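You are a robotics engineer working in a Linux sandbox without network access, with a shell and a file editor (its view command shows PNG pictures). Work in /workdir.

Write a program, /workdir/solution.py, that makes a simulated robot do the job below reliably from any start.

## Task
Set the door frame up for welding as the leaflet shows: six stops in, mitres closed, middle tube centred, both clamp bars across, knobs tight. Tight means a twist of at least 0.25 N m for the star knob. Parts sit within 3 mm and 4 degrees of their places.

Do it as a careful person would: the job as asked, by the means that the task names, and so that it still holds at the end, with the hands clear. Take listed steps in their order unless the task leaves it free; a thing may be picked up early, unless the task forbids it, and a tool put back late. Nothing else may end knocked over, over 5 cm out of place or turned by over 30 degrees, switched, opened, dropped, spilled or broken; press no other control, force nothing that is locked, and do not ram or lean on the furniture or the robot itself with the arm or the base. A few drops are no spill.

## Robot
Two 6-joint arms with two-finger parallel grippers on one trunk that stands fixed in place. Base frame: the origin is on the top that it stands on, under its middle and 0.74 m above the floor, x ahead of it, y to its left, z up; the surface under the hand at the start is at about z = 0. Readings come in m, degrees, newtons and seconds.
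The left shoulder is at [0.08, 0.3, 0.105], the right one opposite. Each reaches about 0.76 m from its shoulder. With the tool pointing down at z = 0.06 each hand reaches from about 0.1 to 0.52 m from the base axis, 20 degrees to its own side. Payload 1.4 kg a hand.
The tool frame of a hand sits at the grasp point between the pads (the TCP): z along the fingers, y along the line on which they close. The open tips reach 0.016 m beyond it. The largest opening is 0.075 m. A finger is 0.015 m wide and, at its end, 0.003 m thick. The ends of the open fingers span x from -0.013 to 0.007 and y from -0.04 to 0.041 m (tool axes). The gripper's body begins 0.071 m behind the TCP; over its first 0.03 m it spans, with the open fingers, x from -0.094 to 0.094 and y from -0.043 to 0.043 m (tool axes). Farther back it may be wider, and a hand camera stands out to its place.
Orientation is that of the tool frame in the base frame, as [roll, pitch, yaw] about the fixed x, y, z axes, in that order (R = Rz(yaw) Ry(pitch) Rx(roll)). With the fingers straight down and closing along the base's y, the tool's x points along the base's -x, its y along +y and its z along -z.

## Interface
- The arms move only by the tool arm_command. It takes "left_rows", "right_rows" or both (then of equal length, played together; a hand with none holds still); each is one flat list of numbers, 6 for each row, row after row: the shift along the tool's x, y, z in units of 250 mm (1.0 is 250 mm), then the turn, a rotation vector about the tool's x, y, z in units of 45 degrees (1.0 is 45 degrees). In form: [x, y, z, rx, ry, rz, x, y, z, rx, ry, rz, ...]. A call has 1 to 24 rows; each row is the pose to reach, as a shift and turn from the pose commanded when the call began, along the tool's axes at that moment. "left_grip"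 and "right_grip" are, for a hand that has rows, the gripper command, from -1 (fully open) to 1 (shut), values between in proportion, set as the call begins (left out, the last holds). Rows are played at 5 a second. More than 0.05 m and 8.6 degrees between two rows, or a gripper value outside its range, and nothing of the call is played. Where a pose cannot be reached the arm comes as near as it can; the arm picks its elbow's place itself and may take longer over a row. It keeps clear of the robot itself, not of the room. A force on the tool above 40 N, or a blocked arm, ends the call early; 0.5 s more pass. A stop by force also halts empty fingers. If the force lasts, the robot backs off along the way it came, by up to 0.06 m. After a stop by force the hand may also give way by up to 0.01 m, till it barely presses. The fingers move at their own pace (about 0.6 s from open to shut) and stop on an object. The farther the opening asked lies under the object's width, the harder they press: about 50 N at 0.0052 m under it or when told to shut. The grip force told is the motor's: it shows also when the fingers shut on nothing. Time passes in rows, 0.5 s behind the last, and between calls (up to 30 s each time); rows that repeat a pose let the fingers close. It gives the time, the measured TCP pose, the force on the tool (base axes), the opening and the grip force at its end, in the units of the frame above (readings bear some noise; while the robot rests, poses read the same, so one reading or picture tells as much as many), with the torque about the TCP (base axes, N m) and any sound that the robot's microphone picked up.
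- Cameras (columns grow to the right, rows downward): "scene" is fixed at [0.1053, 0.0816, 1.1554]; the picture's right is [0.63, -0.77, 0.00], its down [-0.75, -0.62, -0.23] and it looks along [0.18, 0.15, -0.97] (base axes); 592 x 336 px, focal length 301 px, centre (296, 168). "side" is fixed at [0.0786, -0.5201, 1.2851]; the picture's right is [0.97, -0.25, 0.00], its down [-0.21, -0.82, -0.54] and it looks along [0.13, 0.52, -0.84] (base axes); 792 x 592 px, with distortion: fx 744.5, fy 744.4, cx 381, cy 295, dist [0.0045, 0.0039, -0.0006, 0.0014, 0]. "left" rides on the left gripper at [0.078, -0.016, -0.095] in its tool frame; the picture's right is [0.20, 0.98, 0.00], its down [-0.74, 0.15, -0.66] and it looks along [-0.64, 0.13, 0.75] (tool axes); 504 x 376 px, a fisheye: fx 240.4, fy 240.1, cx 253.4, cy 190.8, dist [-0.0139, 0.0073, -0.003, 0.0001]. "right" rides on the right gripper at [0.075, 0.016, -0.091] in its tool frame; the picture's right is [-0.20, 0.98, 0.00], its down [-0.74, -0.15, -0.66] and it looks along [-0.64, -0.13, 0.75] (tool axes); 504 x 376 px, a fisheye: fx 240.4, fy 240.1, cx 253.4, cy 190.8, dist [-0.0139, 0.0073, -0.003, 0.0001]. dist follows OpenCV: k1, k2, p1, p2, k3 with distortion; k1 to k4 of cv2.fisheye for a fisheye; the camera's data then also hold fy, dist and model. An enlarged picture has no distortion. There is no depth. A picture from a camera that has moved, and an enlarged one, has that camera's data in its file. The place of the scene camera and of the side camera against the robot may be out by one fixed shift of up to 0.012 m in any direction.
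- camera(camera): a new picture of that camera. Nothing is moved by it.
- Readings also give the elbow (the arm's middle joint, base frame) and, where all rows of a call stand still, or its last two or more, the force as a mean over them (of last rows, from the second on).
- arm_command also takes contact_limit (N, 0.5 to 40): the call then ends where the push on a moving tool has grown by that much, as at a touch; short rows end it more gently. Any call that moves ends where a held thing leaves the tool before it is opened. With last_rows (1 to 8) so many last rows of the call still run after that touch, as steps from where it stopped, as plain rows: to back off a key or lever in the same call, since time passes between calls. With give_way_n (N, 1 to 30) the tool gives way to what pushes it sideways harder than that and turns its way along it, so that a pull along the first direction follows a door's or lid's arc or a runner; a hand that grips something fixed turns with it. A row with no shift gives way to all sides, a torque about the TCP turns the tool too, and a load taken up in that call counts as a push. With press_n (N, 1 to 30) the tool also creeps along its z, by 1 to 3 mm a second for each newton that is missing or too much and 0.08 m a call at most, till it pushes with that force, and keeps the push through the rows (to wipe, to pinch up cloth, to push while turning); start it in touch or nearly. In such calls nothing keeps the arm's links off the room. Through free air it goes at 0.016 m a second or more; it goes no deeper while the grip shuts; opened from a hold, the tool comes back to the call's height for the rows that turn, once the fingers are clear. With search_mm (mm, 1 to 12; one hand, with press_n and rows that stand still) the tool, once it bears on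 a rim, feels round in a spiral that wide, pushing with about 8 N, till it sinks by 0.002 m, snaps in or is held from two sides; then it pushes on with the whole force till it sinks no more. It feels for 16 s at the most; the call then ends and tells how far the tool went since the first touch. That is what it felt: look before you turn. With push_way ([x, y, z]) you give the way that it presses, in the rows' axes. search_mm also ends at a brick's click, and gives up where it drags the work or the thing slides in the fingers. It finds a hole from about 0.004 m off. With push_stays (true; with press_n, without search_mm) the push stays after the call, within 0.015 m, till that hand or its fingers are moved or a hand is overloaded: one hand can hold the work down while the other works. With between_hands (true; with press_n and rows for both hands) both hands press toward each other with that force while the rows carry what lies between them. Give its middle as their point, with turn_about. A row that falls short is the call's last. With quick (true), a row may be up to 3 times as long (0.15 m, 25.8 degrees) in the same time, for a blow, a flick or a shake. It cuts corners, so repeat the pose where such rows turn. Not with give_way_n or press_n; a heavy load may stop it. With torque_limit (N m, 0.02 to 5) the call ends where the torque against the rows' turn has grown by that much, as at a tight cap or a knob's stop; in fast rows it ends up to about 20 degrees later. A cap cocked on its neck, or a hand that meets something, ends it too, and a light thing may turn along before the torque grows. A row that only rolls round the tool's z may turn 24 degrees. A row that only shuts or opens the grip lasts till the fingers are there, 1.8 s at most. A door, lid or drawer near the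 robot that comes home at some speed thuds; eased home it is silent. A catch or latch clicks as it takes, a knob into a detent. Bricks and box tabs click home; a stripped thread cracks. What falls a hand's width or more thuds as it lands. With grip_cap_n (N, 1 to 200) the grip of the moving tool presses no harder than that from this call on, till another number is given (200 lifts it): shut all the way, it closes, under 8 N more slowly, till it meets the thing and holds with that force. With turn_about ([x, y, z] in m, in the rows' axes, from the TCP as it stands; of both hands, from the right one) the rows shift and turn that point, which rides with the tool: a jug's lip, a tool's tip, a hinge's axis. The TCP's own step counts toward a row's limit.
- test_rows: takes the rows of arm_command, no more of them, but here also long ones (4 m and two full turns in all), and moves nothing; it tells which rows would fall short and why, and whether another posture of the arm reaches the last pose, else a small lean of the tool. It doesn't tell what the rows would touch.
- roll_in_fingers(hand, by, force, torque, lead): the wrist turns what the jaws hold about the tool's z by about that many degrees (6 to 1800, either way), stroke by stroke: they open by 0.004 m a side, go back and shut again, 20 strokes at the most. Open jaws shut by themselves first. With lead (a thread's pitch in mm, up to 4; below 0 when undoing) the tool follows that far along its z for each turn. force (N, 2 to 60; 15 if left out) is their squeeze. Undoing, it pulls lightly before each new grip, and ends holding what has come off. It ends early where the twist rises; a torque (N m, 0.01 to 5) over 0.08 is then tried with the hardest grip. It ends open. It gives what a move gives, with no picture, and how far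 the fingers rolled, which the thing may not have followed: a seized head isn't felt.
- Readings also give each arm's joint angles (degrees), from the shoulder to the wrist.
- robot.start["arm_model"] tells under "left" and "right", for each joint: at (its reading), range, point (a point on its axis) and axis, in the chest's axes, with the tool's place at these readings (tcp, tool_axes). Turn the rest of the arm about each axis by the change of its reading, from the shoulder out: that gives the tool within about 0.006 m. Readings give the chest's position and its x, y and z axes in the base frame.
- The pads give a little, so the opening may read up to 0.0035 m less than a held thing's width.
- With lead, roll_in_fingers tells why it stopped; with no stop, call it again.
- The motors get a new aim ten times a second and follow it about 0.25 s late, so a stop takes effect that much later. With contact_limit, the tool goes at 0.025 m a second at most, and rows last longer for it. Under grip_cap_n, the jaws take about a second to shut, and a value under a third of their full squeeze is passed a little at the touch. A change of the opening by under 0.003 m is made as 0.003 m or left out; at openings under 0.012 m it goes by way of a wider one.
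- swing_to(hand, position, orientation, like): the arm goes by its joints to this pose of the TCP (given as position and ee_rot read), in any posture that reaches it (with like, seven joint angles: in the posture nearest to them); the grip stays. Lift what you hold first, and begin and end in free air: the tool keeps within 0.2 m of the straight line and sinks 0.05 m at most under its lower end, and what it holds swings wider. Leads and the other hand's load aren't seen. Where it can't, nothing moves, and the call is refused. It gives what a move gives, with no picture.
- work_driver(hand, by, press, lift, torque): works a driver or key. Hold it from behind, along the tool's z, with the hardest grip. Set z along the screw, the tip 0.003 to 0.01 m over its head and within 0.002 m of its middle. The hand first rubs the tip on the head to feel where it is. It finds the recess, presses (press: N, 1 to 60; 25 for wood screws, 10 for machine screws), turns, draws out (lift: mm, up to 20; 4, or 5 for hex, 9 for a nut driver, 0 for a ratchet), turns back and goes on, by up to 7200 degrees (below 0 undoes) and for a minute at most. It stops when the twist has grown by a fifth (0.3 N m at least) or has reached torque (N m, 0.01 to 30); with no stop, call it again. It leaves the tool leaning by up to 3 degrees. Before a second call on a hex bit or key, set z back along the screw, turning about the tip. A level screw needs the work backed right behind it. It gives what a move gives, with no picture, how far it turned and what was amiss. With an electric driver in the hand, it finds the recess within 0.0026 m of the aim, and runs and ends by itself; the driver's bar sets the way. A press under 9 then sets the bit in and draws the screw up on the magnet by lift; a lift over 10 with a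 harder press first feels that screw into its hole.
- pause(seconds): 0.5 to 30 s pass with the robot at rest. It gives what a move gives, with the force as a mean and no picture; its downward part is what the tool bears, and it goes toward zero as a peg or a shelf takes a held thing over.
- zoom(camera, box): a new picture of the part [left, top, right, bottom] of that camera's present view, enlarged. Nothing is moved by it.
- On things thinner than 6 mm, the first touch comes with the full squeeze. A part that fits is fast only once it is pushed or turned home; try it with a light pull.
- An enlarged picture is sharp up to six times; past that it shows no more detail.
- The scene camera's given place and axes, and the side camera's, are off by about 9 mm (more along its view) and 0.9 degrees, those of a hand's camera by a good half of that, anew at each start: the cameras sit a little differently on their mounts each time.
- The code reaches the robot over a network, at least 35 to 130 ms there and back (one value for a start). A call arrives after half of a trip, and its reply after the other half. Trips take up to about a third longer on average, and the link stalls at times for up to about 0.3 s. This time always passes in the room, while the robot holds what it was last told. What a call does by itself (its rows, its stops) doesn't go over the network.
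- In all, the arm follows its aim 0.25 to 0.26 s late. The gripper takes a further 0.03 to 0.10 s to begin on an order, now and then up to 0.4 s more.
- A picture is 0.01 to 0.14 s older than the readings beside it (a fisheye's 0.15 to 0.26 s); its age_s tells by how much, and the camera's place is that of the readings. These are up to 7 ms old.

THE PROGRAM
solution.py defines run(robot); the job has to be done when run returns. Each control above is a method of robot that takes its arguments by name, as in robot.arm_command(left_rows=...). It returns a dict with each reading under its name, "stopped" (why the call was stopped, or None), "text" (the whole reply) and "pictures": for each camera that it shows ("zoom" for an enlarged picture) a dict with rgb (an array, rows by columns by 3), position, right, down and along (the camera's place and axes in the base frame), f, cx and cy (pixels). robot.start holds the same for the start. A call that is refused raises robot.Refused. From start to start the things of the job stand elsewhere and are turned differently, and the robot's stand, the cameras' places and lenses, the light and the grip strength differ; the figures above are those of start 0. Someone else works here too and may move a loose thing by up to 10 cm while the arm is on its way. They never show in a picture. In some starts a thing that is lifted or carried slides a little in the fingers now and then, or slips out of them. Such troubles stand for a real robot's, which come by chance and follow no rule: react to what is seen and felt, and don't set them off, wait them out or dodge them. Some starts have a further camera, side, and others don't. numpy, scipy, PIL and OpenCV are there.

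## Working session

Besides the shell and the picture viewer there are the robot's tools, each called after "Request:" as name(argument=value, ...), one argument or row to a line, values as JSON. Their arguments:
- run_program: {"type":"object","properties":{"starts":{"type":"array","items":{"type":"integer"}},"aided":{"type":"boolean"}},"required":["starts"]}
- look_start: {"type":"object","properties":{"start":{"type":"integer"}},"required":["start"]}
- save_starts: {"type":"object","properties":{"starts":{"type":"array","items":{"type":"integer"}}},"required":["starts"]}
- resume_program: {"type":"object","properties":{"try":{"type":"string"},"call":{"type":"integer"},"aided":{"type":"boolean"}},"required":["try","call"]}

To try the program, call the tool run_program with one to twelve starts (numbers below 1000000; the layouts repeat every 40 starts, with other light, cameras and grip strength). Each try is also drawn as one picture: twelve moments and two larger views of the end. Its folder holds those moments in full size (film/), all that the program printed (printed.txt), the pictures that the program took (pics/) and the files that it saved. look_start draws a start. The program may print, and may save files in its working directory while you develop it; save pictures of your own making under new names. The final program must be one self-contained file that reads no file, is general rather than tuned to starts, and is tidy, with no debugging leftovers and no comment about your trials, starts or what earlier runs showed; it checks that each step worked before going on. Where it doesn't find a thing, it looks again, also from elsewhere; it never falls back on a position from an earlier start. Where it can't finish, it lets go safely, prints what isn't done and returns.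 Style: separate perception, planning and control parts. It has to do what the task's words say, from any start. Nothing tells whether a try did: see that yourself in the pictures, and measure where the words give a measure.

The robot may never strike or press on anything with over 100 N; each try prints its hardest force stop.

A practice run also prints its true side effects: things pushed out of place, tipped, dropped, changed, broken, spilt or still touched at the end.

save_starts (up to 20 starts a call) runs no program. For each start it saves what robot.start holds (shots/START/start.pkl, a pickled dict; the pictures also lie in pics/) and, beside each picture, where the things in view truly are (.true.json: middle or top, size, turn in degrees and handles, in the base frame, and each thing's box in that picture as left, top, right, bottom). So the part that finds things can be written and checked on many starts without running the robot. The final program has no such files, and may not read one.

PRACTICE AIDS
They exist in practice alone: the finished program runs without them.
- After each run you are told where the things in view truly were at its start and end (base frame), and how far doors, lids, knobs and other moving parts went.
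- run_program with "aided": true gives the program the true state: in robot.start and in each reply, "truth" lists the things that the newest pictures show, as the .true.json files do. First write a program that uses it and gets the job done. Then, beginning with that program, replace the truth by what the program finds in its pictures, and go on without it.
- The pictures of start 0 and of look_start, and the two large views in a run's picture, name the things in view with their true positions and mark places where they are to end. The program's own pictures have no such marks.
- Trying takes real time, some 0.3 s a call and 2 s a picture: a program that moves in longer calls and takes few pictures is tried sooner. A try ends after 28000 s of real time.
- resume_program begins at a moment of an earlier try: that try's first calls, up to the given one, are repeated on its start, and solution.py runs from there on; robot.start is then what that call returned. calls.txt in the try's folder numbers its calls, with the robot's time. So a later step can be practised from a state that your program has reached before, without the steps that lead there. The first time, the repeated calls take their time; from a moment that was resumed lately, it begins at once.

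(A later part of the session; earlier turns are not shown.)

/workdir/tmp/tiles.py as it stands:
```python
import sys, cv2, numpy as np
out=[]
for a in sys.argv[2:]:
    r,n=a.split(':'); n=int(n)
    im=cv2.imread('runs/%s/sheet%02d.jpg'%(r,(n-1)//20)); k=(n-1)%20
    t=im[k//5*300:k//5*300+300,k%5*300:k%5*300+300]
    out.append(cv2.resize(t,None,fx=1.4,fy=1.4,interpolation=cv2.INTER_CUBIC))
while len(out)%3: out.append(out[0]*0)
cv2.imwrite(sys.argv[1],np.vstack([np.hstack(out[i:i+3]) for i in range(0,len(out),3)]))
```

Request:
run_program(
  starts=[122,123,124,125,126,127,128,129,130,131,132,133],
)

```text
start 122: the program ran to its end; ended at 4302 s after 3625 calls; force stops 0; side effects: none; picture: runs/051_start122/film.png
truly, at the start (base frame, m): round stop middle [0.218, -0.355, 0.021], turned 75.0 degrees; round stop middle [0.206, -0.288, 0.021], turned -35.0 degrees; round stop middle [0.088, -0.116, 0.021], turned -110.0 degrees; round stop middle [0.188, 0.065, 0.021], turned -74.0 degrees; round stop middle [0.154, 0.007, 0.021], turned 120.0 degrees; round stop middle [0.293, -0.423, 0.021], turned -80.0 degrees; long frame tube middle [0.45, 0.332, 0.01], turned 102.0 degrees; long frame tube middle [0.379, 0.3, 0.01], turned -89.0 degrees; short frame tube middle [0.258, 0.228, 0.01], turned -150.0 degrees; short frame tube middle [0.211, 0.502, 0.01], turned 26.0 degrees; middle tube middle [0.178, 0.333, 0.01], turned -48.0 degrees; clamp bar middle [0.586, -0.292, 0.006], turned 44.0 degrees; clamp bar middle [0.456, -0.247, 0.006], turned 21.0 degrees; star knob middle [0.489, -0.456, 0.015], turned -61.0 degrees; star knob middle [0.464, -0.347, 0.015], turned 171.0 degrees; door frame leaflet middle [0.67, 0.034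, 0.133], turned -87.0 degrees
truly, at the end (base frame, m): round stop middle [0.425, -0.075, 0.03], turned -45.0 degrees; round stop middle [0.325, -0.125, 0.03], turned 11.0 degrees; round stop middle [0.375, 0.125, 0.03], turned -96.0 degrees; round stop middle [0.275, 0.075, 0.03], turned -123.0 degrees; round stop middle [0.275, -0.075, 0.03], turned 57.0 degrees; round stop middle [0.425, 0.075, 0.03], turned 161.0 degrees; long frame tube middle [0.297, -0.023, 0.034], turned -90.0 degrees; long frame tube middle [0.403, 0.001, 0.034], turned 90.0 degrees; short frame tube middle [0.35, 0.102, 0.034], turned -179.0 degrees; short frame tube middle [0.141, 0.09, 0.01], turned -1.0 degrees; middle tube middle [0.178, 0.333, 0.01], turned -48.0 degrees; clamp bar middle [0.586, -0.292, 0.006], turned 44.0 degrees; clamp bar middle [0.456, -0.247, 0.006], turned 21.0 degrees; star knob middle [0.489, -0.456, 0.015], turned -61.0 degrees; star knob middle [0.464, -0.347, 0.015], turned 171.0 degrees
Looking again: a long tube lies otherwise than it seemed.
Looking again: a long tube lies otherwise than it seemed.
Looking again: a short tube does not go into its place.
Looking again: a short tube does not go into its place.
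Looking again: a short tube does not go into its place.
Looking again: a short tube does not go into its place.
Looking again: a short tube is not where it was seen.
Looking again: a short tube does not go into its place.
Looking again: a short tube does not go into its place.
Looking again: a short tube does not go into its place.
Looking again: a short tube does not go into its place.
Not done: no short tube at column F; no middle tube at the middle; no clamp bar at the left stud; no clamp bar at the right stud; no star knob at the left stud; no star knob at the right stud.

start 123: the program ran to its end; ended at 2364 s after 1688 calls; force stops 0; side effects: none; picture: runs/051_start123/film.png
truly, at the start (base frame, m): round stop middle [0.474, -0.397, 0.021], turned -45.0 degrees; round stop middle [0.407, -0.573, 0.021], turned -84.0 degrees; round stop middle [0.124, -0.399, 0.021], turned 157.0 degrees; round stop middle [0.159, -0.155, 0.021], turned -177.0 degrees; round stop middle [0.21, -0.309, 0.021], turned 3.0 degrees; round stop middle [0.397, -0.406, 0.021], turned 174.0 degrees; long frame tube middle [0.557, 0.166, 0.01], turned -69.0 degrees; long frame tube middle [0.418, 0.15, 0.01], turned 70.0 degrees; short frame tube middle [0.321, 0.145, 0.01], turned -98.0 degrees; short frame tube middle [0.151, 0.132, 0.01], turned -110.0 degrees; middle tube middle [0.24, 0.047, 0.01], turned -160.0 degrees; clamp bar middle [0.504, -0.253, 0.006], turned 157.0 degrees; clamp bar middle [0.564, -0.478, 0.006], turned 81.0 degrees; star knob middle [0.247, -0.57, 0.015], turned 25.0 degrees; star knob middle [0.458, -0.642, 0.015], turned 56.0 degrees
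truly, at the end (base frame, m): round stop middle [0.425, -0.075, 0.03], turned -148.0 degrees; round stop middle [0.325, -0.275, 0.03], turned 21.0 degrees; round stop middle [0.375, -0.025, 0.03], turned -69.0 degrees; round stop middle [0.275, -0.075, 0.03], turned 78.0 degrees; round stop middle [0.275, -0.225, 0.03], turned -41.0 degrees; round stop middle [0.425, -0.225, 0.03], turned -112.0 degrees; long frame tube middle [0.403, -0.151, 0.034], turned 90.0 degrees; long frame tube middle [0.297, -0.15, 0.034], turned -90.0 degrees; short frame tube middle [0.349, -0.253, 0.034], turned 0.0 degrees; short frame tube middle [0.352, -0.048, 0.034], turned -180.0 degrees; middle tube middle [0.351, -0.15, 0.034], turned -180.0 degrees; clamp bar middle [0.35, -0.1, 0.05], turned 90.0 degrees; clamp bar middle [0.349, -0.2, 0.05], turned 90.0 degrees; star knob middle [0.35, -0.2, 0.07], turned -143.0 degrees; star knob middle [0.35, -0.1, 0.07], turned 104.0 degrees
Looking again: stopped in row 6 (right hand): the held thing left the tool; the commanded pose is now the measured one.
Looking again: a stop is not where it was seen.
The door frame is set up.

start 124: the program ran to its end; ended at 2072 s after 1361 calls; force stops 0; side effects: none; picture: runs/051_start124/film.png
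truly, at the start (base frame, m): round stop middle [0.172, -0.084, 0.021], turned 127.0 degrees; round stop middle [0.213, -0.029, 0.021], turned 98.0 degrees; round stop middle [0.12, -0.076, 0.021], turned -158.0 degrees; round stop middle [0.12, 0.101, 0.021], turned -88.0 degrees; round stop middle [0.191, 0.201, 0.021], turned 158.0 degrees; round stop middle [0.502, -0.127, 0.021], turned -100.0 degrees; long frame tube middle [0.448, 0.577, 0.01], turned 86.0 degrees; long frame tube middle [0.39, 0.56, 0.01], turned -90.0 degrees; short frame tube middle [0.336, 0.529, 0.01], turned -87.0 degrees; short frame tube middle [0.103, 0.508, 0.01], turned -105.0 degrees; middle tube middle [0.311, 0.703, 0.01], turned 170.0 degrees; clamp bar middle [0.588, -0.078, 0.006], turned 17.0 degrees; clamp bar middle [0.464, -0.054, 0.006], turned -88.0 degrees; star knob middle [0.332, -0.126, 0.015], turned -35.0 degrees; star knob middle [0.415, 0.02, 0.015], turned -38.0 degrees; door frame leaflet middle [0.615, 0.29, 0.133], turned -100.0 degrees
truly, at the end (base frame, m): round stop middle [0.425, 0.175, 0.03], turned -53.0 degrees; round stop middle [0.425, 0.325, 0.03], turned 44.0 degrees; round stop middle [0.325, 0.125, 0.03], turned -23.0 degrees; round stop middle [0.275, 0.175, 0.03], turned -13.0 degrees; round stop middle [0.275, 0.325, 0.03], turned 158.0 degrees; round stop middle [0.375, 0.375, 0.03], turned -55.0 degrees; long frame tube middle [0.297, 0.249, 0.034], turned -90.0 degrees; long frame tube middle [0.403, 0.25, 0.034], turned 90.0 degrees; short frame tube middle [0.351, 0.352, 0.034], turned -180.0 degrees; short frame tube middle [0.351, 0.148, 0.034], turned 0.0 degrees; middle tube middle [0.351, 0.251, 0.034], turned 0.0 degrees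; clamp bar middle [0.349, 0.2, 0.05], turned 91.0 degrees; clamp bar middle [0.35, 0.3, 0.05], turned -90.0 degrees; star knob middle [0.35, 0.2, 0.07], turned 95.0 degrees; star knob middle [0.35, 0.3, 0.07], turned 25.0 degrees
The door frame is set up.

start 125: the program ran to its end; ended at 2407 s after 1654 calls; force stops 0; side effects: none; picture: runs/051_start125/film.png
truly, at the start (base frame, m): round stop middle [0.129, -0.091, 0.021], turned -177.0 degrees; round stop middle [0.151, 0.159, 0.021], turned -141.0 degrees; round stop middle [0.297, 0.059, 0.012], turned 178.0 degrees; round stop middle [0.214, -0.082, 0.021], turned 117.0 degrees; round stop middle [0.345, 0.053, 0.021], turned 27.0 degrees; round stop middle [0.394, -0.075, 0.021], turned 41.0 degrees; long frame tube middle [0.482, 0.541, 0.01], turned 117.0 degrees; long frame tube middle [0.387, 0.569, 0.01], turned -86.0 degrees; short frame tube middle [0.208, 0.408, 0.01], turned -98.0 degrees; short frame tube middle [0.288, 0.567, 0.01], turned 42.0 degrees; middle tube middle [0.253, 0.684, 0.01], turned -54.0 degrees; clamp bar middle [0.564, -0.113, 0.006], turned -5.0 degrees; clamp bar middle [0.462, -0.079, 0.006], turned 161.0 degrees; star knob middle [0.524, 0.221, 0.015], turned -82.0 degrees; star knob middle [0.408, 0.054, 0.015], turned -61.0 degrees
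truly, at the end (base frame, m): round stop middle [0.425, 0.175, 0.03], turned -132.0 degrees; round stop middle [0.275, 0.175, 0.03], turned 34.0 degrees; round stop middle [0.325, 0.125, 0.03], turned -94.0 degrees; round stop middle [0.425, 0.325, 0.03], turned 164.0 degrees; round stop middle [0.275, 0.325, 0.03], turned -175.0 degrees; round stop middle [0.375, 0.375, 0.03], turned 148.0 degrees; long frame tube middle [0.297, 0.25, 0.034], turned -90.0 degrees; long frame tube middle [0.403, 0.25, 0.034], turned 90.0 degrees; short frame tube middle [0.35, 0.351, 0.034], turned 180.0 degrees; short frame tube middle [0.35, 0.149, 0.034], turned 0.0 degrees; middle tube middle [0.35, 0.25, 0.034], turned 0.0 degrees; clamp bar middle [0.35, 0.199, 0.05], turned 90.0 degrees; clamp bar middle [0.35, 0.299, 0.05], turned -91.0 degrees; star knob middle [0.35, 0.3, 0.07], turned -145.0 degrees; star knob middle [0.35, 0.2, 0.07], turned -2.0 degrees
Looking again: a stop lies otherwise than it seemed.
Looking again: stopped in row 6 (left hand): the held thing left the tool; the commanded pose is now the measured one.
Looking again: stopped in row 6 (left hand): the held thing left the tool; the commanded pose is now the measured one.
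Looking again: stopped in row 9 (left hand): the held thing left the tool; the commanded pose is now the measured one.
Looking again: a long tube has slid too far in the fingers.
Looking again: stopped in row 5 (left hand): the held thing left the tool; the commanded pose is now the measured one.
The door frame is set up.

start 126: the program ran to its end; ended at 1959 s after 1287 calls; force stops 0; side effects: none; picture: runs/051_start126/film.png
truly, at the start (base frame, m): round stop middle [0.157, -0.466, 0.021], turned -7.0 degrees; round stop middle [0.47, -0.377, 0.021], turned 72.0 degrees; round stop middle [0.223, -0.438, 0.021], turned 83.0 degrees; round stop middle [0.179, -0.198, 0.021], turned -134.0 degrees; round stop middle [0.205, -0.321, 0.021], turned -50.0 degrees; round stop middle [0.373, -0.548, 0.021], turned -31.0 degrees; long frame tube middle [0.549, 0.126, 0.01], turned -5.0 degrees; long frame tube middle [0.399, 0.05, 0.01], turned -92.0 degrees; short frame tube middle [0.338, 0.01, 0.01], turned -87.0 degrees; short frame tube middle [0.169, 0.019, 0.01], turned 96.0 degrees; middle tube middle [0.286, 0.132, 0.01], turned 61.0 degrees; clamp bar middle [0.43, -0.494, 0.006], turned -88.0 degrees; clamp bar middle [0.587, -0.5, 0.006], turned 162.0 degrees; star knob middle [0.349, -0.666, 0.015], turned -21.0 degrees; star knob middle [0.538, -0.698, 0.015], turned 89.0 degrees
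truly, at the end (base frame, m): round stop middle [0.425, -0.325, 0.03], turned 144.0 degrees; round stop middle [0.325, -0.375, 0.03], turned -48.0 degrees; round stop middle [0.275, -0.325, 0.03], turned 38.0 degrees; round stop middle [0.275, -0.175, 0.03], turned -132.0 degrees; round stop middle [0.425, -0.175, 0.03], turned -53.0 degrees; round stop middle [0.375, -0.125, 0.03], turned -78.0 degrees; long frame tube middle [0.297, -0.25, 0.034], turned -90.0 degrees; long frame tube middle [0.403, -0.25, 0.034], turned 90.0 degrees; short frame tube middle [0.351, -0.148, 0.034], turned -180.0 degrees; short frame tube middle [0.35, -0.352, 0.034], turned 0.0 degrees; middle tube middle [0.35, -0.25, 0.034], turned 1.0 degrees; clamp bar middle [0.349, -0.2, 0.05], turned -90.0 degrees; clamp bar middle [0.35, -0.3, 0.05], turned 90.0 degrees; star knob middle [0.35, -0.2, 0.07], turned 69.0 degrees; star knob middle [0.35, -0.3, 0.07], turned -24.0 degrees
The door frame is set up.

start 127: the program ran to its end; ended at 1965 s after 1337 calls; force stops 0; side effects: none; picture: runs/051_start127/film.png
truly, at the start (base frame, m): round stop middle [0.21, -0.083, 0.021], turned -18.0 degrees; round stop middle [0.188, -0.292, 0.021], turned -99.0 degrees; round stop middle [0.492, 0.097, 0.021], turned -87.0 degrees; round stop middle [0.167, 0.114, 0.021], turned 26.0 degrees; round stop middle [0.588, -0.147, 0.021], turned -105.0 degrees; round stop middle [0.313, -0.256, 0.021], turned 99.0 degrees; long frame tube middle [0.556, 0.528, 0.01], turned 70.0 degrees; long frame tube middle [0.417, 0.494, 0.01], turned -88.0 degrees; short frame tube middle [0.327, 0.453, 0.01], turned -57.0 degrees; short frame tube middle [0.156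, 0.423, 0.01], turned 162.0 degrees; middle tube middle [0.312, 0.647, 0.01], turned 142.0 degrees; clamp bar middle [0.458, -0.073, 0.006], turned 81.0 degrees; clamp bar middle [0.448, -0.305, 0.006], turned -69.0 degrees; star knob middle [0.084, -0.086, 0.015], turned -86.0 degrees; star knob middle [0.448, -0.208, 0.015], turned 110.0 degrees
truly, at the end (base frame, m): round stop middle [0.275, 0.075, 0.03], turned -17.0 degrees; round stop middle [0.425, 0.075, 0.03], turned -10.0 degrees; round stop middle [0.425, 0.225, 0.03], turned -29.0 degrees; round stop middle [0.275, 0.225, 0.03], turned -19.0 degrees; round stop middle [0.375, 0.275, 0.03], turned 33.0 degrees; round stop middle [0.325, 0.025, 0.03], turned -142.0 degrees; long frame tube middle [0.297, 0.149, 0.034], turned -90.0 degrees; long frame tube middle [0.403, 0.15, 0.034], turned 90.0 degrees; short frame tube middle [0.351, 0.048, 0.034], turned 0.0 degrees; short frame tube middle [0.35, 0.251, 0.034], turned -179.0 degrees; middle tube middle [0.351, 0.15, 0.034], turned 0.0 degrees; clamp bar middle [0.35, 0.1, 0.05], turned 91.0 degrees; clamp bar middle [0.351, 0.2, 0.05], turned 90.0 degrees; star knob middle [0.35, 0.2, 0.07], turned -82.0 degrees; star knob middle [0.35, 0.1, 0.07], turned -25.0 degrees
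Looking again: a place is out of reach.
The door frame is set up.

start 128: the program ran to its end; ended at 2138 s after 1366 calls; force stops 0; side effects: none; picture: runs/051_start128/film.png
truly, at the start (base frame, m): round stop middle [0.096, -0.139, 0.021], turned 118.0 degrees; round stop middle [0.232, -0.119, 0.021], turned 79.0 degrees; round stop middle [0.209, -0.279, 0.021], turned -56.0 degrees; round stop middle [0.382, -0.456, 0.021], turned 121.0 degrees; round stop middle [0.186, -0.144, 0.021], turned 168.0 degrees; round stop middle [0.148, -0.422, 0.021], turned 26.0 degrees; long frame tube middle [0.516, 0.219, 0.01], turned -105.0 degrees; long frame tube middle [0.447, 0.29, 0.01], turned -93.0 degrees; short frame tube middle [0.346, 0.219, 0.01], turned -56.0 degrees; short frame tube middle [0.167, 0.096, 0.01], turned 107.0 degrees; middle tube middle [0.2, 0.221, 0.01], turned 84.0 degrees; clamp bar middle [0.523, 0.012, 0.006], turned 166.0 degrees; clamp bar middle [0.434, -0.348, 0.006], turned -123.0 degrees; star knob middle [0.348, -0.559, 0.015], turned -88.0 degrees; star knob middle [0.502, -0.142, 0.015], turned 88.0 degrees; door frame leaflet middle [0.679, -0.084, 0.133], turned -90.0 degrees
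truly, at the end (base frame, m): round stop middle [0.275, 0.025, 0.03], turned 74.0 degrees; round stop middle [0.375, 0.075, 0.03], turned 124.0 degrees; round stop middle [0.425, -0.125, 0.03], turned -100.0 degrees; round stop middle [0.325, -0.175, 0.03], turned 78.0 degrees; round stop middle [0.275, -0.125, 0.03], turned 169.0 degrees; round stop middle [0.425, 0.025, 0.03], turned -47.0 degrees; long frame tube middle [0.403, -0.05, 0.034], turned 90.0 degrees; long frame tube middle [0.297, -0.051, 0.034], turned -90.0 degrees; short frame tube middle [0.35, 0.053, 0.034], turned -180.0 degrees; short frame tube middle [0.35, -0.152, 0.034], turned 0.0 degrees; middle tube middle [0.35, -0.049, 0.034], turned 0.0 degrees; clamp bar middle [0.349, 0.0, 0.05], turned 90.0 degrees; clamp bar middle [0.35, -0.1, 0.05], turned -90.0 degrees; star knob middle [0.35, 0.0, 0.07], turned 99.0 degrees; star knob middle [0.35, -0.1, 0.07], turned -115.0 degrees
Looking again: the long tube does not show in the fingers as it should.
The door frame is set up.

start 129: the program ran to its end; ended at 2257 s after 1553 calls; force stops 0; side effects: none; picture: runs/051_start129/film.png
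truly, at the start (base frame, m): round stop middle [0.274, -0.344, 0.012], turned 178.0 degrees; round stop middle [0.368, -0.617, 0.021], turned 35.0 degrees; round stop middle [0.428, -0.394, 0.021], turned -128.0 degrees; round stop middle [0.202, -0.462, 0.021], turned -144.0 degrees; round stop middle [0.219, -0.208, 0.021], turned 92.0 degrees; round stop middle [0.132, -0.188, 0.021], turned -140.0 degrees; long frame tube middle [0.55, 0.2, 0.01], turned 156.0 degrees; long frame tube middle [0.373, 0.165, 0.01], turned -88.0 degrees; short frame tube middle [0.316, 0.103, 0.01], turned -96.0 degrees; short frame tube middle [0.249, 0.33, 0.01], turned -114.0 degrees; middle tube middle [0.156, -0.043, 0.01], turned -47.0 degrees; clamp bar middle [0.613, -0.461, 0.006], turned -29.0 degrees; clamp bar middle [0.513, -0.428, 0.006], turned 25.0 degrees; star knob middle [0.169, -0.544, 0.015], turned -154.0 degrees; star knob middle [0.415, -0.459, 0.015], turned 52.0 degrees
truly, at the end (base frame, m): round stop middle [0.375, -0.025, 0.03], turned 27.0 degrees; round stop middle [0.325, -0.275, 0.03], turned 95.0 degrees; round stop middle [0.425, -0.225, 0.03], turned -98.0 degrees; round stop middle [0.275, -0.075, 0.03], turned 170.0 degrees; round stop middle [0.275, -0.225, 0.03], turned 95.0 degrees; round stop middle [0.425, -0.075, 0.03], turned 21.0 degrees; long frame tube middle [0.403, -0.15, 0.034], turned 90.0 degrees; long frame tube middle [0.297, -0.151, 0.034], turned -90.0 degrees; short frame tube middle [0.351, -0.048, 0.034], turned -180.0 degrees; short frame tube middle [0.351, -0.252, 0.034], turned 0.0 degrees; middle tube middle [0.35, -0.15, 0.034], turned 0.0 degrees; clamp bar middle [0.349, -0.2, 0.05], turned -90.0 degrees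; clamp bar middle [0.35, -0.101, 0.05], turned 90.0 degrees; star knob middle [0.35, -0.1, 0.07], turned 0.0 degrees; star knob middle [0.35, -0.2, 0.07], turned 38.0 degrees
Looking again: stopped in row 5 (right hand): the held thing left the tool; the commanded pose is now the measured one.
Looking again: a stop lies otherwise than it seemed.
The door frame is set up.

start 130: the program ran to its end; ended at 2227 s after 1675 calls; force stops 0; side effects: none; picture: runs/051_start130/film.png
truly, at the start (base frame, m): round stop middle [0.131, -0.066, 0.021], turned -51.0 degrees; round stop middle [0.136, 0.215, 0.021], turned 13.0 degrees; round stop middle [0.081, 0.157, 0.021], turned 99.0 degrees; round stop middle [0.215, -0.045, 0.021], turned 5.0 degrees; round stop middle [0.264, -0.152, 0.012], turned 1.0 degrees; round stop middle [0.555, -0.117, 0.021], turned 126.0 degrees; long frame tube middle [0.565, 0.523, 0.01], turned 147.0 degrees; long frame tube middle [0.398, 0.561, 0.01], turned -91.0 degrees; short frame tube middle [0.334, 0.512, 0.01], turned -85.0 degrees; short frame tube middle [0.139, 0.448, 0.01], turned 102.0 degrees; middle tube middle [0.379, 0.738, 0.01], turned 148.0 degrees; clamp bar middle [0.473, 0.081, 0.006], turned 172.0 degrees; clamp bar middle [0.541, -0.04, 0.006], turned -89.0 degrees; star knob middle [0.271, 0.059, 0.015], turned -14.0 degrees; star knob middle [0.418, -0.122, 0.015], turned -120.0 degrees; door frame leaflet middle [0.609, 0.225, 0.133], turned -91.0 degrees
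truly, at the end (base frame, m): round stop middle [0.275, 0.175, 0.03], turned -65.0 degrees; round stop middle [0.325, 0.125, 0.03], turned 72.0 degrees; round stop middle [0.425, 0.325, 0.03], turned -81.0 degrees; round stop middle [0.275, 0.325, 0.03], turned -39.0 degrees; round stop middle [0.375, 0.375, 0.03], turned 153.0 degrees; round stop middle [0.425, 0.175, 0.03], turned -160.0 degrees; long frame tube middle [0.297, 0.25, 0.034], turned -90.0 degrees; long frame tube middle [0.403, 0.25, 0.034], turned 90.0 degrees; short frame tube middle [0.351, 0.352, 0.034], turned -179.0 degrees; short frame tube middle [0.35, 0.149, 0.034], turned 0.0 degrees; middle tube middle [0.35, 0.249, 0.034], turned 0.0 degrees; clamp bar middle [0.35, 0.2, 0.05], turned -90.0 degrees; clamp bar middle [0.35, 0.301, 0.05], turned -90.0 degrees; star knob middle [0.35, 0.3, 0.07], turned 82.0 degrees; star knob middle [0.35, 0.2, 0.07], turned 133.0 degrees
The door frame is set up.

start 131: the program ran to its end; ended at 1902 s after 1548 calls; force stops 0; side effects: none; picture: runs/051_start131/film.png
truly, at the start (base frame, m): round stop middle [0.11, 0.108, 0.021], turned -25.0 degrees; round stop middle [0.233, -0.044, 0.021], turned -121.0 degrees; round stop middle [0.188, -0.215, 0.021], turned 81.0 degrees; round stop middle [0.07, -0.064, 0.021], turned -152.0 degrees; round stop middle [0.146, 0.242, 0.021], turned -34.0 degrees; round stop middle [0.258, -0.275, 0.021], turned 111.0 degrees; long frame tube middle [0.471, 0.478, 0.01], turned -72.0 degrees; long frame tube middle [0.377, 0.482, 0.01], turned -93.0 degrees; short frame tube middle [0.329, 0.41, 0.01], turned -92.0 degrees; short frame tube middle [0.172, 0.433, 0.01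], turned 119.0 degrees; middle tube middle [0.181, 0.567, 0.01], turned -52.0 degrees; clamp bar middle [0.451, -0.195, 0.006], turned 37.0 degrees; clamp bar middle [0.611, -0.19, 0.006], turned -124.0 degrees; star knob middle [0.234, -0.159, 0.015], turned -145.0 degrees; star knob middle [0.496, 0.01, 0.015], turned -148.0 degrees; door frame leaflet middle [0.662, 0.12, 0.133], turned -89.0 degrees
truly, at the end (base frame, m): round stop middle [0.275, 0.075, 0.03], turned 34.0 degrees; round stop middle [0.275, 0.225, 0.03], turned -169.0 degrees; round stop middle [0.325, 0.025, 0.03], turned 37.0 degrees; round stop middle [0.425, 0.225, 0.03], turned -63.0 degrees; round stop middle [0.375, 0.275, 0.03], turned 56.0 degrees; round stop middle [0.425, 0.075, 0.03], turned -15.0 degrees; long frame tube middle [0.296, 0.149, 0.034], turned -90.0 degrees; long frame tube middle [0.403, 0.151, 0.034], turned 90.0 degrees; short frame tube middle [0.351, 0.048, 0.034], turned 0.0 degrees; short frame tube middle [0.349, 0.251, 0.034], turned -180.0 degrees; middle tube middle [0.351, 0.15, 0.034], turned 180.0 degrees; clamp bar middle [0.35, 0.1, 0.05], turned 90.0 degrees; clamp bar middle [0.349, 0.2, 0.05], turned 90.0 degrees; star knob middle [0.35, 0.1, 0.07], turned 54.0 degrees; star knob middle [0.35, 0.2, 0.07], turned 145.0 degrees
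The door frame is set up.

start 132: the program ran to its end; ended at 2038 s after 1468 calls; force stops 0; side effects: none; picture: runs/051_start132/film.png
truly, at the start (base frame, m): round stop middle [0.297, -0.251, 0.021], turned 163.0 degrees; round stop middle [0.18, -0.129, 0.021], turned 132.0 degrees; round stop middle [0.214, 0.008, 0.021], turned 92.0 degrees; round stop middle [0.134, -0.192, 0.012], turned -62.0 degrees; round stop middle [0.195, -0.262, 0.021], turned -92.0 degrees; round stop middle [0.143, -0.373, 0.021], turned 157.0 degrees; long frame tube middle [0.516, 0.24, 0.01], turned 82.0 degrees; long frame tube middle [0.43, 0.263, 0.01], turned -104.0 degrees; short frame tube middle [0.32, 0.207, 0.01], turned -78.0 degrees; short frame tube middle [0.198, 0.215, 0.01], turned -27.0 degrees; middle tube middle [0.178, -0.065, 0.01], turned 162.0 degrees; clamp bar middle [0.518, -0.272, 0.006], turned -98.0 degrees; clamp bar middle [0.486, -0.368, 0.006], turned 138.0 degrees; star knob middle [0.263, -0.434, 0.015], turned -61.0 degrees; star knob middle [0.5, -0.202, 0.015], turned 46.0 degrees; door frame leaflet middle [0.666, 0.01, 0.133], turned -88.0 degrees
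truly, at the end (base frame, m): round stop middle [0.425, -0.125, 0.03], turned -122.0 degrees; round stop middle [0.275, -0.125, 0.03], turned 86.0 degrees; round stop middle [0.275, 0.025, 0.03], turned 62.0 degrees; round stop middle [0.375, 0.075, 0.03], turned 100.0 degrees; round stop middle [0.325, -0.175, 0.03], turned -59.0 degrees; round stop middle [0.425, 0.025, 0.03], turned 172.0 degrees; long frame tube middle [0.403, -0.05, 0.034], turned 90.0 degrees; long frame tube middle [0.297, -0.051, 0.034], turned -90.0 degrees; short frame tube middle [0.349, 0.052, 0.034], turned -180.0 degrees; short frame tube middle [0.351, -0.152, 0.034], turned -1.0 degrees; middle tube middle [0.349, -0.05, 0.034], turned 180.0 degrees; clamp bar middle [0.35, 0.0, 0.05], turned -90.0 degrees; clamp bar middle [0.35, -0.099, 0.05], turned 90.0 degrees; star knob middle [0.35, 0.0, 0.07], turned -4.0 degrees; star knob middle [0.35, -0.1, 0.07], turned -17.0 degrees
The door frame is set up.

start 133: the program ran to its end; ended at 2108 s after 1498 calls; force stops 0; side effects: none; picture: runs/051_start133/film.png
truly, at the start (base frame, m): round stop middle [0.184, 0.092, 0.021], turned 131.0 degrees; round stop middle [0.385, -0.043, 0.021], turned 132.0 degrees; round stop middle [0.236, -0.163, 0.012], turned 173.0 degrees; round stop middle [0.093, 0.074, 0.021], turned -45.0 degrees; round stop middle [0.339, -0.161, 0.021], turned 150.0 degrees; round stop middle [0.46, 0.027, 0.021], turned 120.0 degrees; long frame tube middle [0.527, 0.625, 0.01], turned -126.0 degrees; long frame tube middle [0.403, 0.57, 0.01], turned -97.0 degrees; short frame tube middle [0.298, 0.502, 0.01], turned -100.0 degrees; short frame tube middle [0.149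, 0.466, 0.01], turned 168.0 degrees; middle tube middle [0.171, 0.644, 0.01], turned 122.0 degrees; clamp bar middle [0.57, -0.056, 0.006], turned -141.0 degrees; clamp bar middle [0.508, 0.201, 0.006], turned 176.0 degrees; star knob middle [0.471, -0.068, 0.015], turned 108.0 degrees; star knob middle [0.409, -0.26, 0.015], turned -124.0 degrees; door frame leaflet middle [0.646, 0.252, 0.133], turned -90.0 degrees
truly, at the end (base frame, m): round stop middle [0.275, 0.325, 0.03], turned 80.0 degrees; round stop middle [0.425, 0.175, 0.03], turned 164.0 degrees; round stop middle [0.375, 0.375, 0.03], turned 78.0 degrees; round stop middle [0.425, 0.325, 0.03], turned 60.0 degrees; round stop middle [0.325, 0.125, 0.03], turned -119.0 degrees; round stop middle [0.275, 0.175, 0.03], turned -90.0 degrees; long frame tube middle [0.297, 0.249, 0.034], turned -90.0 degrees; long frame tube middle [0.403, 0.25, 0.034], turned 90.0 degrees; short frame tube middle [0.35, 0.352, 0.034], turned -179.0 degrees; short frame tube middle [0.35, 0.148, 0.034], turned 0.0 degrees; middle tube middle [0.351, 0.251, 0.034], turned 0.0 degrees; clamp bar middle [0.35, 0.2, 0.05], turned -89.0 degrees; clamp bar middle [0.35, 0.3, 0.05], turned 90.0 degrees; star knob middle [0.35, 0.2, 0.07], turned 96.0 degrees; star knob middle [0.35, 0.3, 0.07], turned 128.0 degrees
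The door frame is set up.
```

```bash
cd /workdir; L=runs/051_start122/log.txt; a=$(grep -n "move .* long tube" $L | head -1 | cut -d: -f1); sed -n "$a,\$p" $L | grep -v "move_to\|settle\|set_opening\|anchor\|plate share\|guide\|sink $" | cut -c1-215 | head -75
```

```text
  543  429  move left long tube None at [453. 341.  10.] lean 0 gap 16 q [-8. 31. 89. 62. 88. 94.] ==> left long tube row 1 at [301.   8.  34.] lean 0 gap 16 q [ 52.  30.  84.  67.  88. -38.]
  554  433   fit#52 long tube share 0.78 moved [-3.5  8.3 -3.7  0.   0.   0.1]
  554  433   fit#53 long tube share 0.67 moved [-1.9  0.8 -4.4  0.   0.   0.1]
  554  433   fit#54 long tube share 0.66 moved [-1.1 -2.3 -4.6  0.   0.   0.2]
  554  433   fit#55 long tube share 0.67 moved [-2.6  3.2 -6.5  0.   0.   0.2]
  571  441   fit#56 long tube share 0.77 moved [ 0.7  0.2 -1.8 -0.6  0.3 -0.2]
  571  441   fit#57 long tube share 0.63 moved [ 0.5 -2.1 -1.  -2.1  0.2 -0.4]
  571  441   fit#58 long tube share 0.50 moved [-0.  -1.   0.8  0.8 -0.2  0.3]
  571  441   fit#59 long tube share 0.56 moved [ 0.5  2.1 -0.3 -1.1  0.1 -0.4]
  571  441   fit#60 long tube share 0.81 moved [ 0.4  9.6 -1.  -2.9  0.3 -0.5]
  571  441   fit#61 long tube share 0.64 moved [ 0.1 -9.9  1.   0.7 -0.2  0.3]
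  571  441   fit#62 long tube share 0.53 moved [ 0.9 -1.7 -3.  -1.2  0.1 -0.2]
  571  441   fit#63 long tube share 0.58 moved [ 0.   5.   1.2 -3.9  0.1 -0.8]
  596  465   sink -> True
  614  487   seats s68/100 s70/100 s90/100 s89/100 s99/100 s87/100 l79/100
  614  487  survey -> n=15 new:  seated: lon(-53.1 7.9 0.1|7.9)
  614  487  move left long tube None at [301.  16.  34.] lean 0 gap 16 q [ 51.  29.  87.  66.  88. -39.] ==> left long tube row 1 at [301.   8.  34.] lean 0 gap 16 q [ 52.  30.  84.  67.  88. -38.]
  628  493   fit#71 long tube share 0.80 moved [ 0.3  2.6 -6.4  3.2 -4.1  0.5]
  628  493   fit#72 long tube share 0.77 moved [ 0.4  0.1 -9.4  0.5  0.2 -0. ]
  628  493   fit#73 long tube share 0.73 moved [ 0.7 -3.9 -9.7  1.2 -1.6  0.1]
  628  493   fit#74 long tube share 0.69 moved [ 0.6 -6.  -8.9  3.8 -1.9  0.5]
  628  493  PRINT Looking again: a long tube lies otherwise than it seemed.
  642  512   seats s72/100 s70/100 s86/100 s87/100 s99/100 s86/100
  642  512  survey -> n=15 new: longt[302,18,36] seated: 
  642  512  move right long tube None at [302.  18.  36.] lean 5 gap 16 q [ 54.  27.  88.  61.  91. -38.] ==> right long tube row 1 at [301.   8.  34.] lean 0 gap 16 q [ 53.  30.  84.  67.  90. -39.]
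  656  518   fit#76 long tube share 0.81 moved [-1.5  1.9 -7.4 -2.8  2.5  0.5]
  656  518   fit#77 long tube share 0.72 moved [-1.6  0.1 -4.  -6.7 -1.7 -0.4]
  656  518   fit#78 long tube share 0.62 moved [-1.3  1.6 -7.5 -4.5  1.8  0.2]
  656  518   fit#79 long tube share 0.68 moved [-1.3  1.4 -7.8 -3.9  0.9  0.3]
  656  518  PRINT Looking again: a long tube lies otherwise than it seemed.
  670  537   seats s64/100 s70/100 s85/100 s86/100 s99/100 s88/100
  670  537  survey -> n=15 new: longt[301,16,28] middl[181,342,10] seated: 
  670  537  move left long tube None at [383. 310.  10.] lean 10 gap 16 q [  1.  16. 108.  58.  98.  92.] ==> left long tube row 4 at [407.   8.  34.] lean 10 gap 16 q [ 39.  41.  66.  69.  80. -51.]
  684  541   fit#80 long tube share 0.74 moved [-1.4  1.8 -1.   0.   0.   0.3]
  684  541   fit#81 long tube share 0.60 moved [-2.1 -1.5 -2.8  0.   0.  -0.1]
  684  541   fit#82 long tube share 0.52 moved [-2.1 -0.5 -3.   0.   0.  -0.1]
  684  541   fit#83 long tube share 0.59 moved [-3.1 -0.4 -7.1  0.   0.  -0.3]
  700  550   fit#84 long tube share 0.79 moved [ 0.   2.2 -0.8 -1.2  0.2 -0.3]
  700  550   fit#85 long tube share 0.65 moved [ 0.4  0.7 -2.1 -0.7 -0.1 -0.2]
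  700  550   fit#86 long tube share 0.54 moved [ 0.5  1.2 -2.2 -0.8 -0.1 -0.1]
  700  550   fit#87 long tube share 0.46 moved [ 0.5  3.2 -2.3 -0.4 -0.  -0.1]
  700  550   fit#88 long tube share 0.79 moved [-0.   2.2 -0.8 -1.2  0.3 -0.3]
  700  550   fit#89 long tube share 0.65 moved [ 0.6 -2.5 -2.9 -0.6 -0.1 -0.1]
  700  550   fit#90 long tube share 0.61 moved [ 0.5  6.8 -2.4 -1.2 -0.1 -0.2]
  700  550   fit#91 long tube share 0.50 moved [ 0.6  5.7 -2.1  0.9 -0.2  0. ]
  759  603   sink -> True
  778  625   seats s64/100 s70/100 s87/100 s89/100 s87/100 s84/100 l60/100
  778  625  survey -> n=15 new: middl[181,341,10] seated: lon(53.2 0.3 -0.1|0.6)
  778  625  planned, search refused/ok [0, 0] cpu 6
  778  625  rake right long tube [292. 141.  45.] [292. 101.  45.]
  801  632   fit#101 long tube share 0.92 moved [0.7 0.7 1.3 2.2 7.1 0.6]
  824  656   seats s77/100 s77/100 s81/100 s87/100 s87/100 s84/100 l63/100 l45/100
  824  656  survey -> n=15 new: middl[181,342,10] seated: lon(53.2 0.3 -0.1|0.6) lon(-49.0 1.3 3.1|9.0)
  824  656  move left long tube None at [305.   9.  34.] lean 0 gap 16 q [ 53.  36.  76.  70.  88. -34.] ==> left long tube row 1 at [301.   8.  34.] lean 0 gap 16 q [ 54.  35.  77.  70.  88. -36.]
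  824  656   grip_in_seat 
  873  698   seats s61/100 s71/100 s80/100 s87/100 s87/100 s82/100 l62/100 l54/100
  873  698  survey -> n=15 new: middl[181,341,10] seated: lon(53.2 0.3 -0.1|0.5) lon(-53.2 1.5 0.1|1.5)
  873  698  move left long tube None at [301.  10.  34.] lean 0 gap 16 q [ 54.  35.  78.  69.  88. -36.] ==> left long tube row 1 at [301.   8.  34.] lean 0 gap 16 q [ 54.  35.  77.  70.  88. -36.]
  873  698   grip_in_seat 
  948  762   seats s62/100 s67/100 s80/100 s87/100 s87/100 s79/100 l60/100 l54/100
  948  762  survey -> n=15 new:  seated: lon(53.2 0.4 -0.1|0.6) lon(-53.2 -0.0 0.1|0.4)
  948  762  move left short tube None at [262. 236.  10.] lean 10 gap 16 q [ 18. -10. 136.  49.  95.  48.] ==> left short tube column A at [354. 110.  34.] lean 10 gap 16 q [ 33.  18. 100.  55.  93.  33.]
  962  766   fit#113 short tube share 0.72 moved [-1.5  1.  -0.4  0.   0.  -0. ]
  962  766   fit#114 short tube share 0.62 moved [-0.8  2.1 -3.   0.   0.   0.3]
  962  766   fit#115 short tube share 0.37 moved [-2.6  0.8 -1.5  0.   0.   0.7]
  962  766   fit#116 short tube share 0.51 moved [-0.3  2.3 -1.9  0.   0.   0.5]
  972  772   fit#117 short tube share 0.70 moved [ 0.7  0.1 -1.   0.1 -0.8  0.1]
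  972  772   fit#118 short tube share 0.50 moved [-0.3  0.  -0.8 -0.1 -0.3  0.3]
  972  772   fit#119 short tube share 0.27 moved [ 1.1 -0.1 -0.4 -0.  -1.   0.1]
  972  772   fit#120 short tube share 0.28 moved [-0.6 -0.1 -0.4  0.  -0.3  0.1]
  972  772   fit#121 short tube share 0.70 moved [ 0.7  0.1 -1.   0.1 -0.8  0.1]
  972  772   fit#122 short tube share 0.54 moved [ 1.4 -0.2  0.4  0.  -2.2 -0.2]
  972  772   fit#123 short tube share 0.29 moved [-1.4 -0.2  0.2 -0.  -2.6 -0.2]
  972  772   fit#124 short tube share 0.40 moved [12.5 -0.3  1.7 -0.1 -2.  -0.4]
 1011  810   sink -> True
```

```bash
cd /workdir && L=runs/051_start122/log.txt; grep "survey ->\|PRINT\|  move \|rake " $L | sed -n '22,50p' | cut -c1-190; python3 tmp/tiles.py tmp/t.png 051_start122:52 051_start122:56 051_start122:60 051_start122:71 051_start122:76 051_start122:101
```

```text
  670  537  move left long tube None at [383. 310.  10.] lean 10 gap 16 q [  1.  16. 108.  58.  98.  92.] ==> left long tube row 4 at [407.   8.  34.] lean 10 gap 16 q [ 39.  41.  66.  69.  
  778  625  survey -> n=15 new: middl[181,341,10] seated: lon(53.2 0.3 -0.1|0.6)
  778  625  rake right long tube [292. 141.  45.] [292. 101.  45.]
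  824  656  survey -> n=15 new: middl[181,342,10] seated: lon(53.2 0.3 -0.1|0.6) lon(-49.0 1.3 3.1|9.0)
  824  656  move left long tube None at [305.   9.  34.] lean 0 gap 16 q [ 53.  36.  76.  70.  88. -34.] ==> left long tube row 1 at [301.   8.  34.] lean 0 gap 16 q [ 54.  35.  77.  70.  88
  873  698  survey -> n=15 new: middl[181,341,10] seated: lon(53.2 0.3 -0.1|0.5) lon(-53.2 1.5 0.1|1.5)
  873  698  move left long tube None at [301.  10.  34.] lean 0 gap 16 q [ 54.  35.  78.  69.  88. -36.] ==> left long tube row 1 at [301.   8.  34.] lean 0 gap 16 q [ 54.  35.  77.  70.  88
  948  762  survey -> n=15 new:  seated: lon(53.2 0.4 -0.1|0.6) lon(-53.2 -0.0 0.1|0.4)
  948  762  move left short tube None at [262. 236.  10.] lean 10 gap 16 q [ 18. -10. 136.  49.  95.  48.] ==> left short tube column A at [354. 110.  34.] lean 10 gap 16 q [ 33.  18. 100.  
 1025  830  survey -> n=15 new:  seated: lon(53.2 -0.1 -0.0|0.4) sho(-0.8 100.7 0.8|1.8) lon(-53.2 -1.8 0.1|1.9)
 1025  830  move left long tube None at [301.   6.  34.] lean 0 gap 16 q [ 54.  35.  77.  70.  88. -36.] ==> left long tube row 1 at [301.   8.  34.] lean 0 gap 16 q [ 54.  35.  77.  70.  88
 1086  882  survey -> n=15 new:  seated: lon(53.3 -0.2 -0.0|0.4) sho(-0.8 100.7 0.8|1.8) lon(-53.2 -1.9 0.1|1.9)
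 1086  882  move left short tube None at [353. 109.  34.] lean 10 gap 16 q [ 33.  18. 100.  55.  93.  34.] ==> left short tube column A at [354. 110.  34.] lean 10 gap 16 q [ 33.  18. 100.  
 1129  919  survey -> n=15 new:  seated: lon(53.2 -0.2 -0.1|0.5) sho(-0.6 101.1 0.3|1.0) lon(-53.2 -0.9 0.0|1.0)
 1129  919  move left short tube None at [214. 511.  10.] lean 30 gap 16 q [-57. -12. 141.  26.  73. -27.] ==> left short tube column F at [354. -93.  34.] lean 30 gap 16 q [ 57.  44.  63.  
 1606 1300  PRINT Looking again: a short tube does not go into its place.
 1615 1318  survey -> n=15 new: short[220,511,10] seated: lon(53.2 0.2 0.0|0.4) sho(-0.5 101.2 0.4|1.0) lon(-52.9 -0.3 0.3|0.6)
 1615 1318  move left long tube None at [301.   8.  34.] lean 0 gap 16 q [ 54.  35.  77.  70.  88. -36.] ==> left long tube row 1 at [301.   8.  34.] lean 0 gap 16 q [ 54.  35.  77.  70.  88
 1669 1364  survey -> n=15 new:  seated: lon(53.2 0.2 0.0|0.5) sho(-0.5 101.2 0.4|1.0) lon(-53.3 -0.3 0.1|0.6)
 1669 1381  move left short tube None at [220. 511.  10.] lean 10 gap 16 q [-46.  21. 106.  64.  91. -19.] ==> left short tube None at [160. -80.  10.] lean 10 gap 16 q [64. 29. 94. 58. 78. 
 1717 1414  survey -> n=15 new: short[161,-79,10] seated: lon(53.2 0.1 0.0|0.4) sho(-0.5 101.2 0.4|1.0) lon(-53.3 -0.3 0.1|0.6)
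 1717 1414  move right short tube None at [161. -79.  10.] lean 0 gap 16 q [ 59.   6. 123.  52.  90.  27.] ==> right short tube column F at [354. -93.  34.] lean 0 gap 16 q [30. 29. 87. 65. 
 2016 1667  PRINT Looking again: a short tube does not go into its place.
 2029 1686  survey -> n=15 new: short[162,-80,10] seated: lon(53.3 0.1 0.0|0.4) sho(-0.5 101.2 0.4|1.0) lon(-53.1 -1.0 -0.1|1.0)
 2029 1686  move right short tube None at [162. -80.  10.] lean 10 gap 16 q [ 60.   1. 126.  45.  95.  28.] ==> right short tube column F at [354. -93.  34.] lean 10 gap 16 q [31. 24. 91. 56
 2296 1906  PRINT Looking again: a short tube does not go into its place.
 2309 1925  survey -> n=15 new: short[163,-82,10] seated: lon(53.2 0.2 0.0|0.4) sho(-0.5 101.2 0.4|1.0) lon(-53.1 -0.8 -0.1|0.8)
 2309 1925  move left long tube None at [301.   7.  34.] lean 0 gap 16 q [ 54.  35.  77.  70.  88. -36.] ==> left long tube row 1 at [301.   8.  34.] lean 0 gap 16 q [ 54.  35.  77.  70.  88
 2385 1989  survey -> n=15 new:  seated: lon(53.2 0.2 0.0|0.5) sho(-0.5 101.2 0.4|1.0) lon(-53.3 -0.3 0.1|0.6)
```

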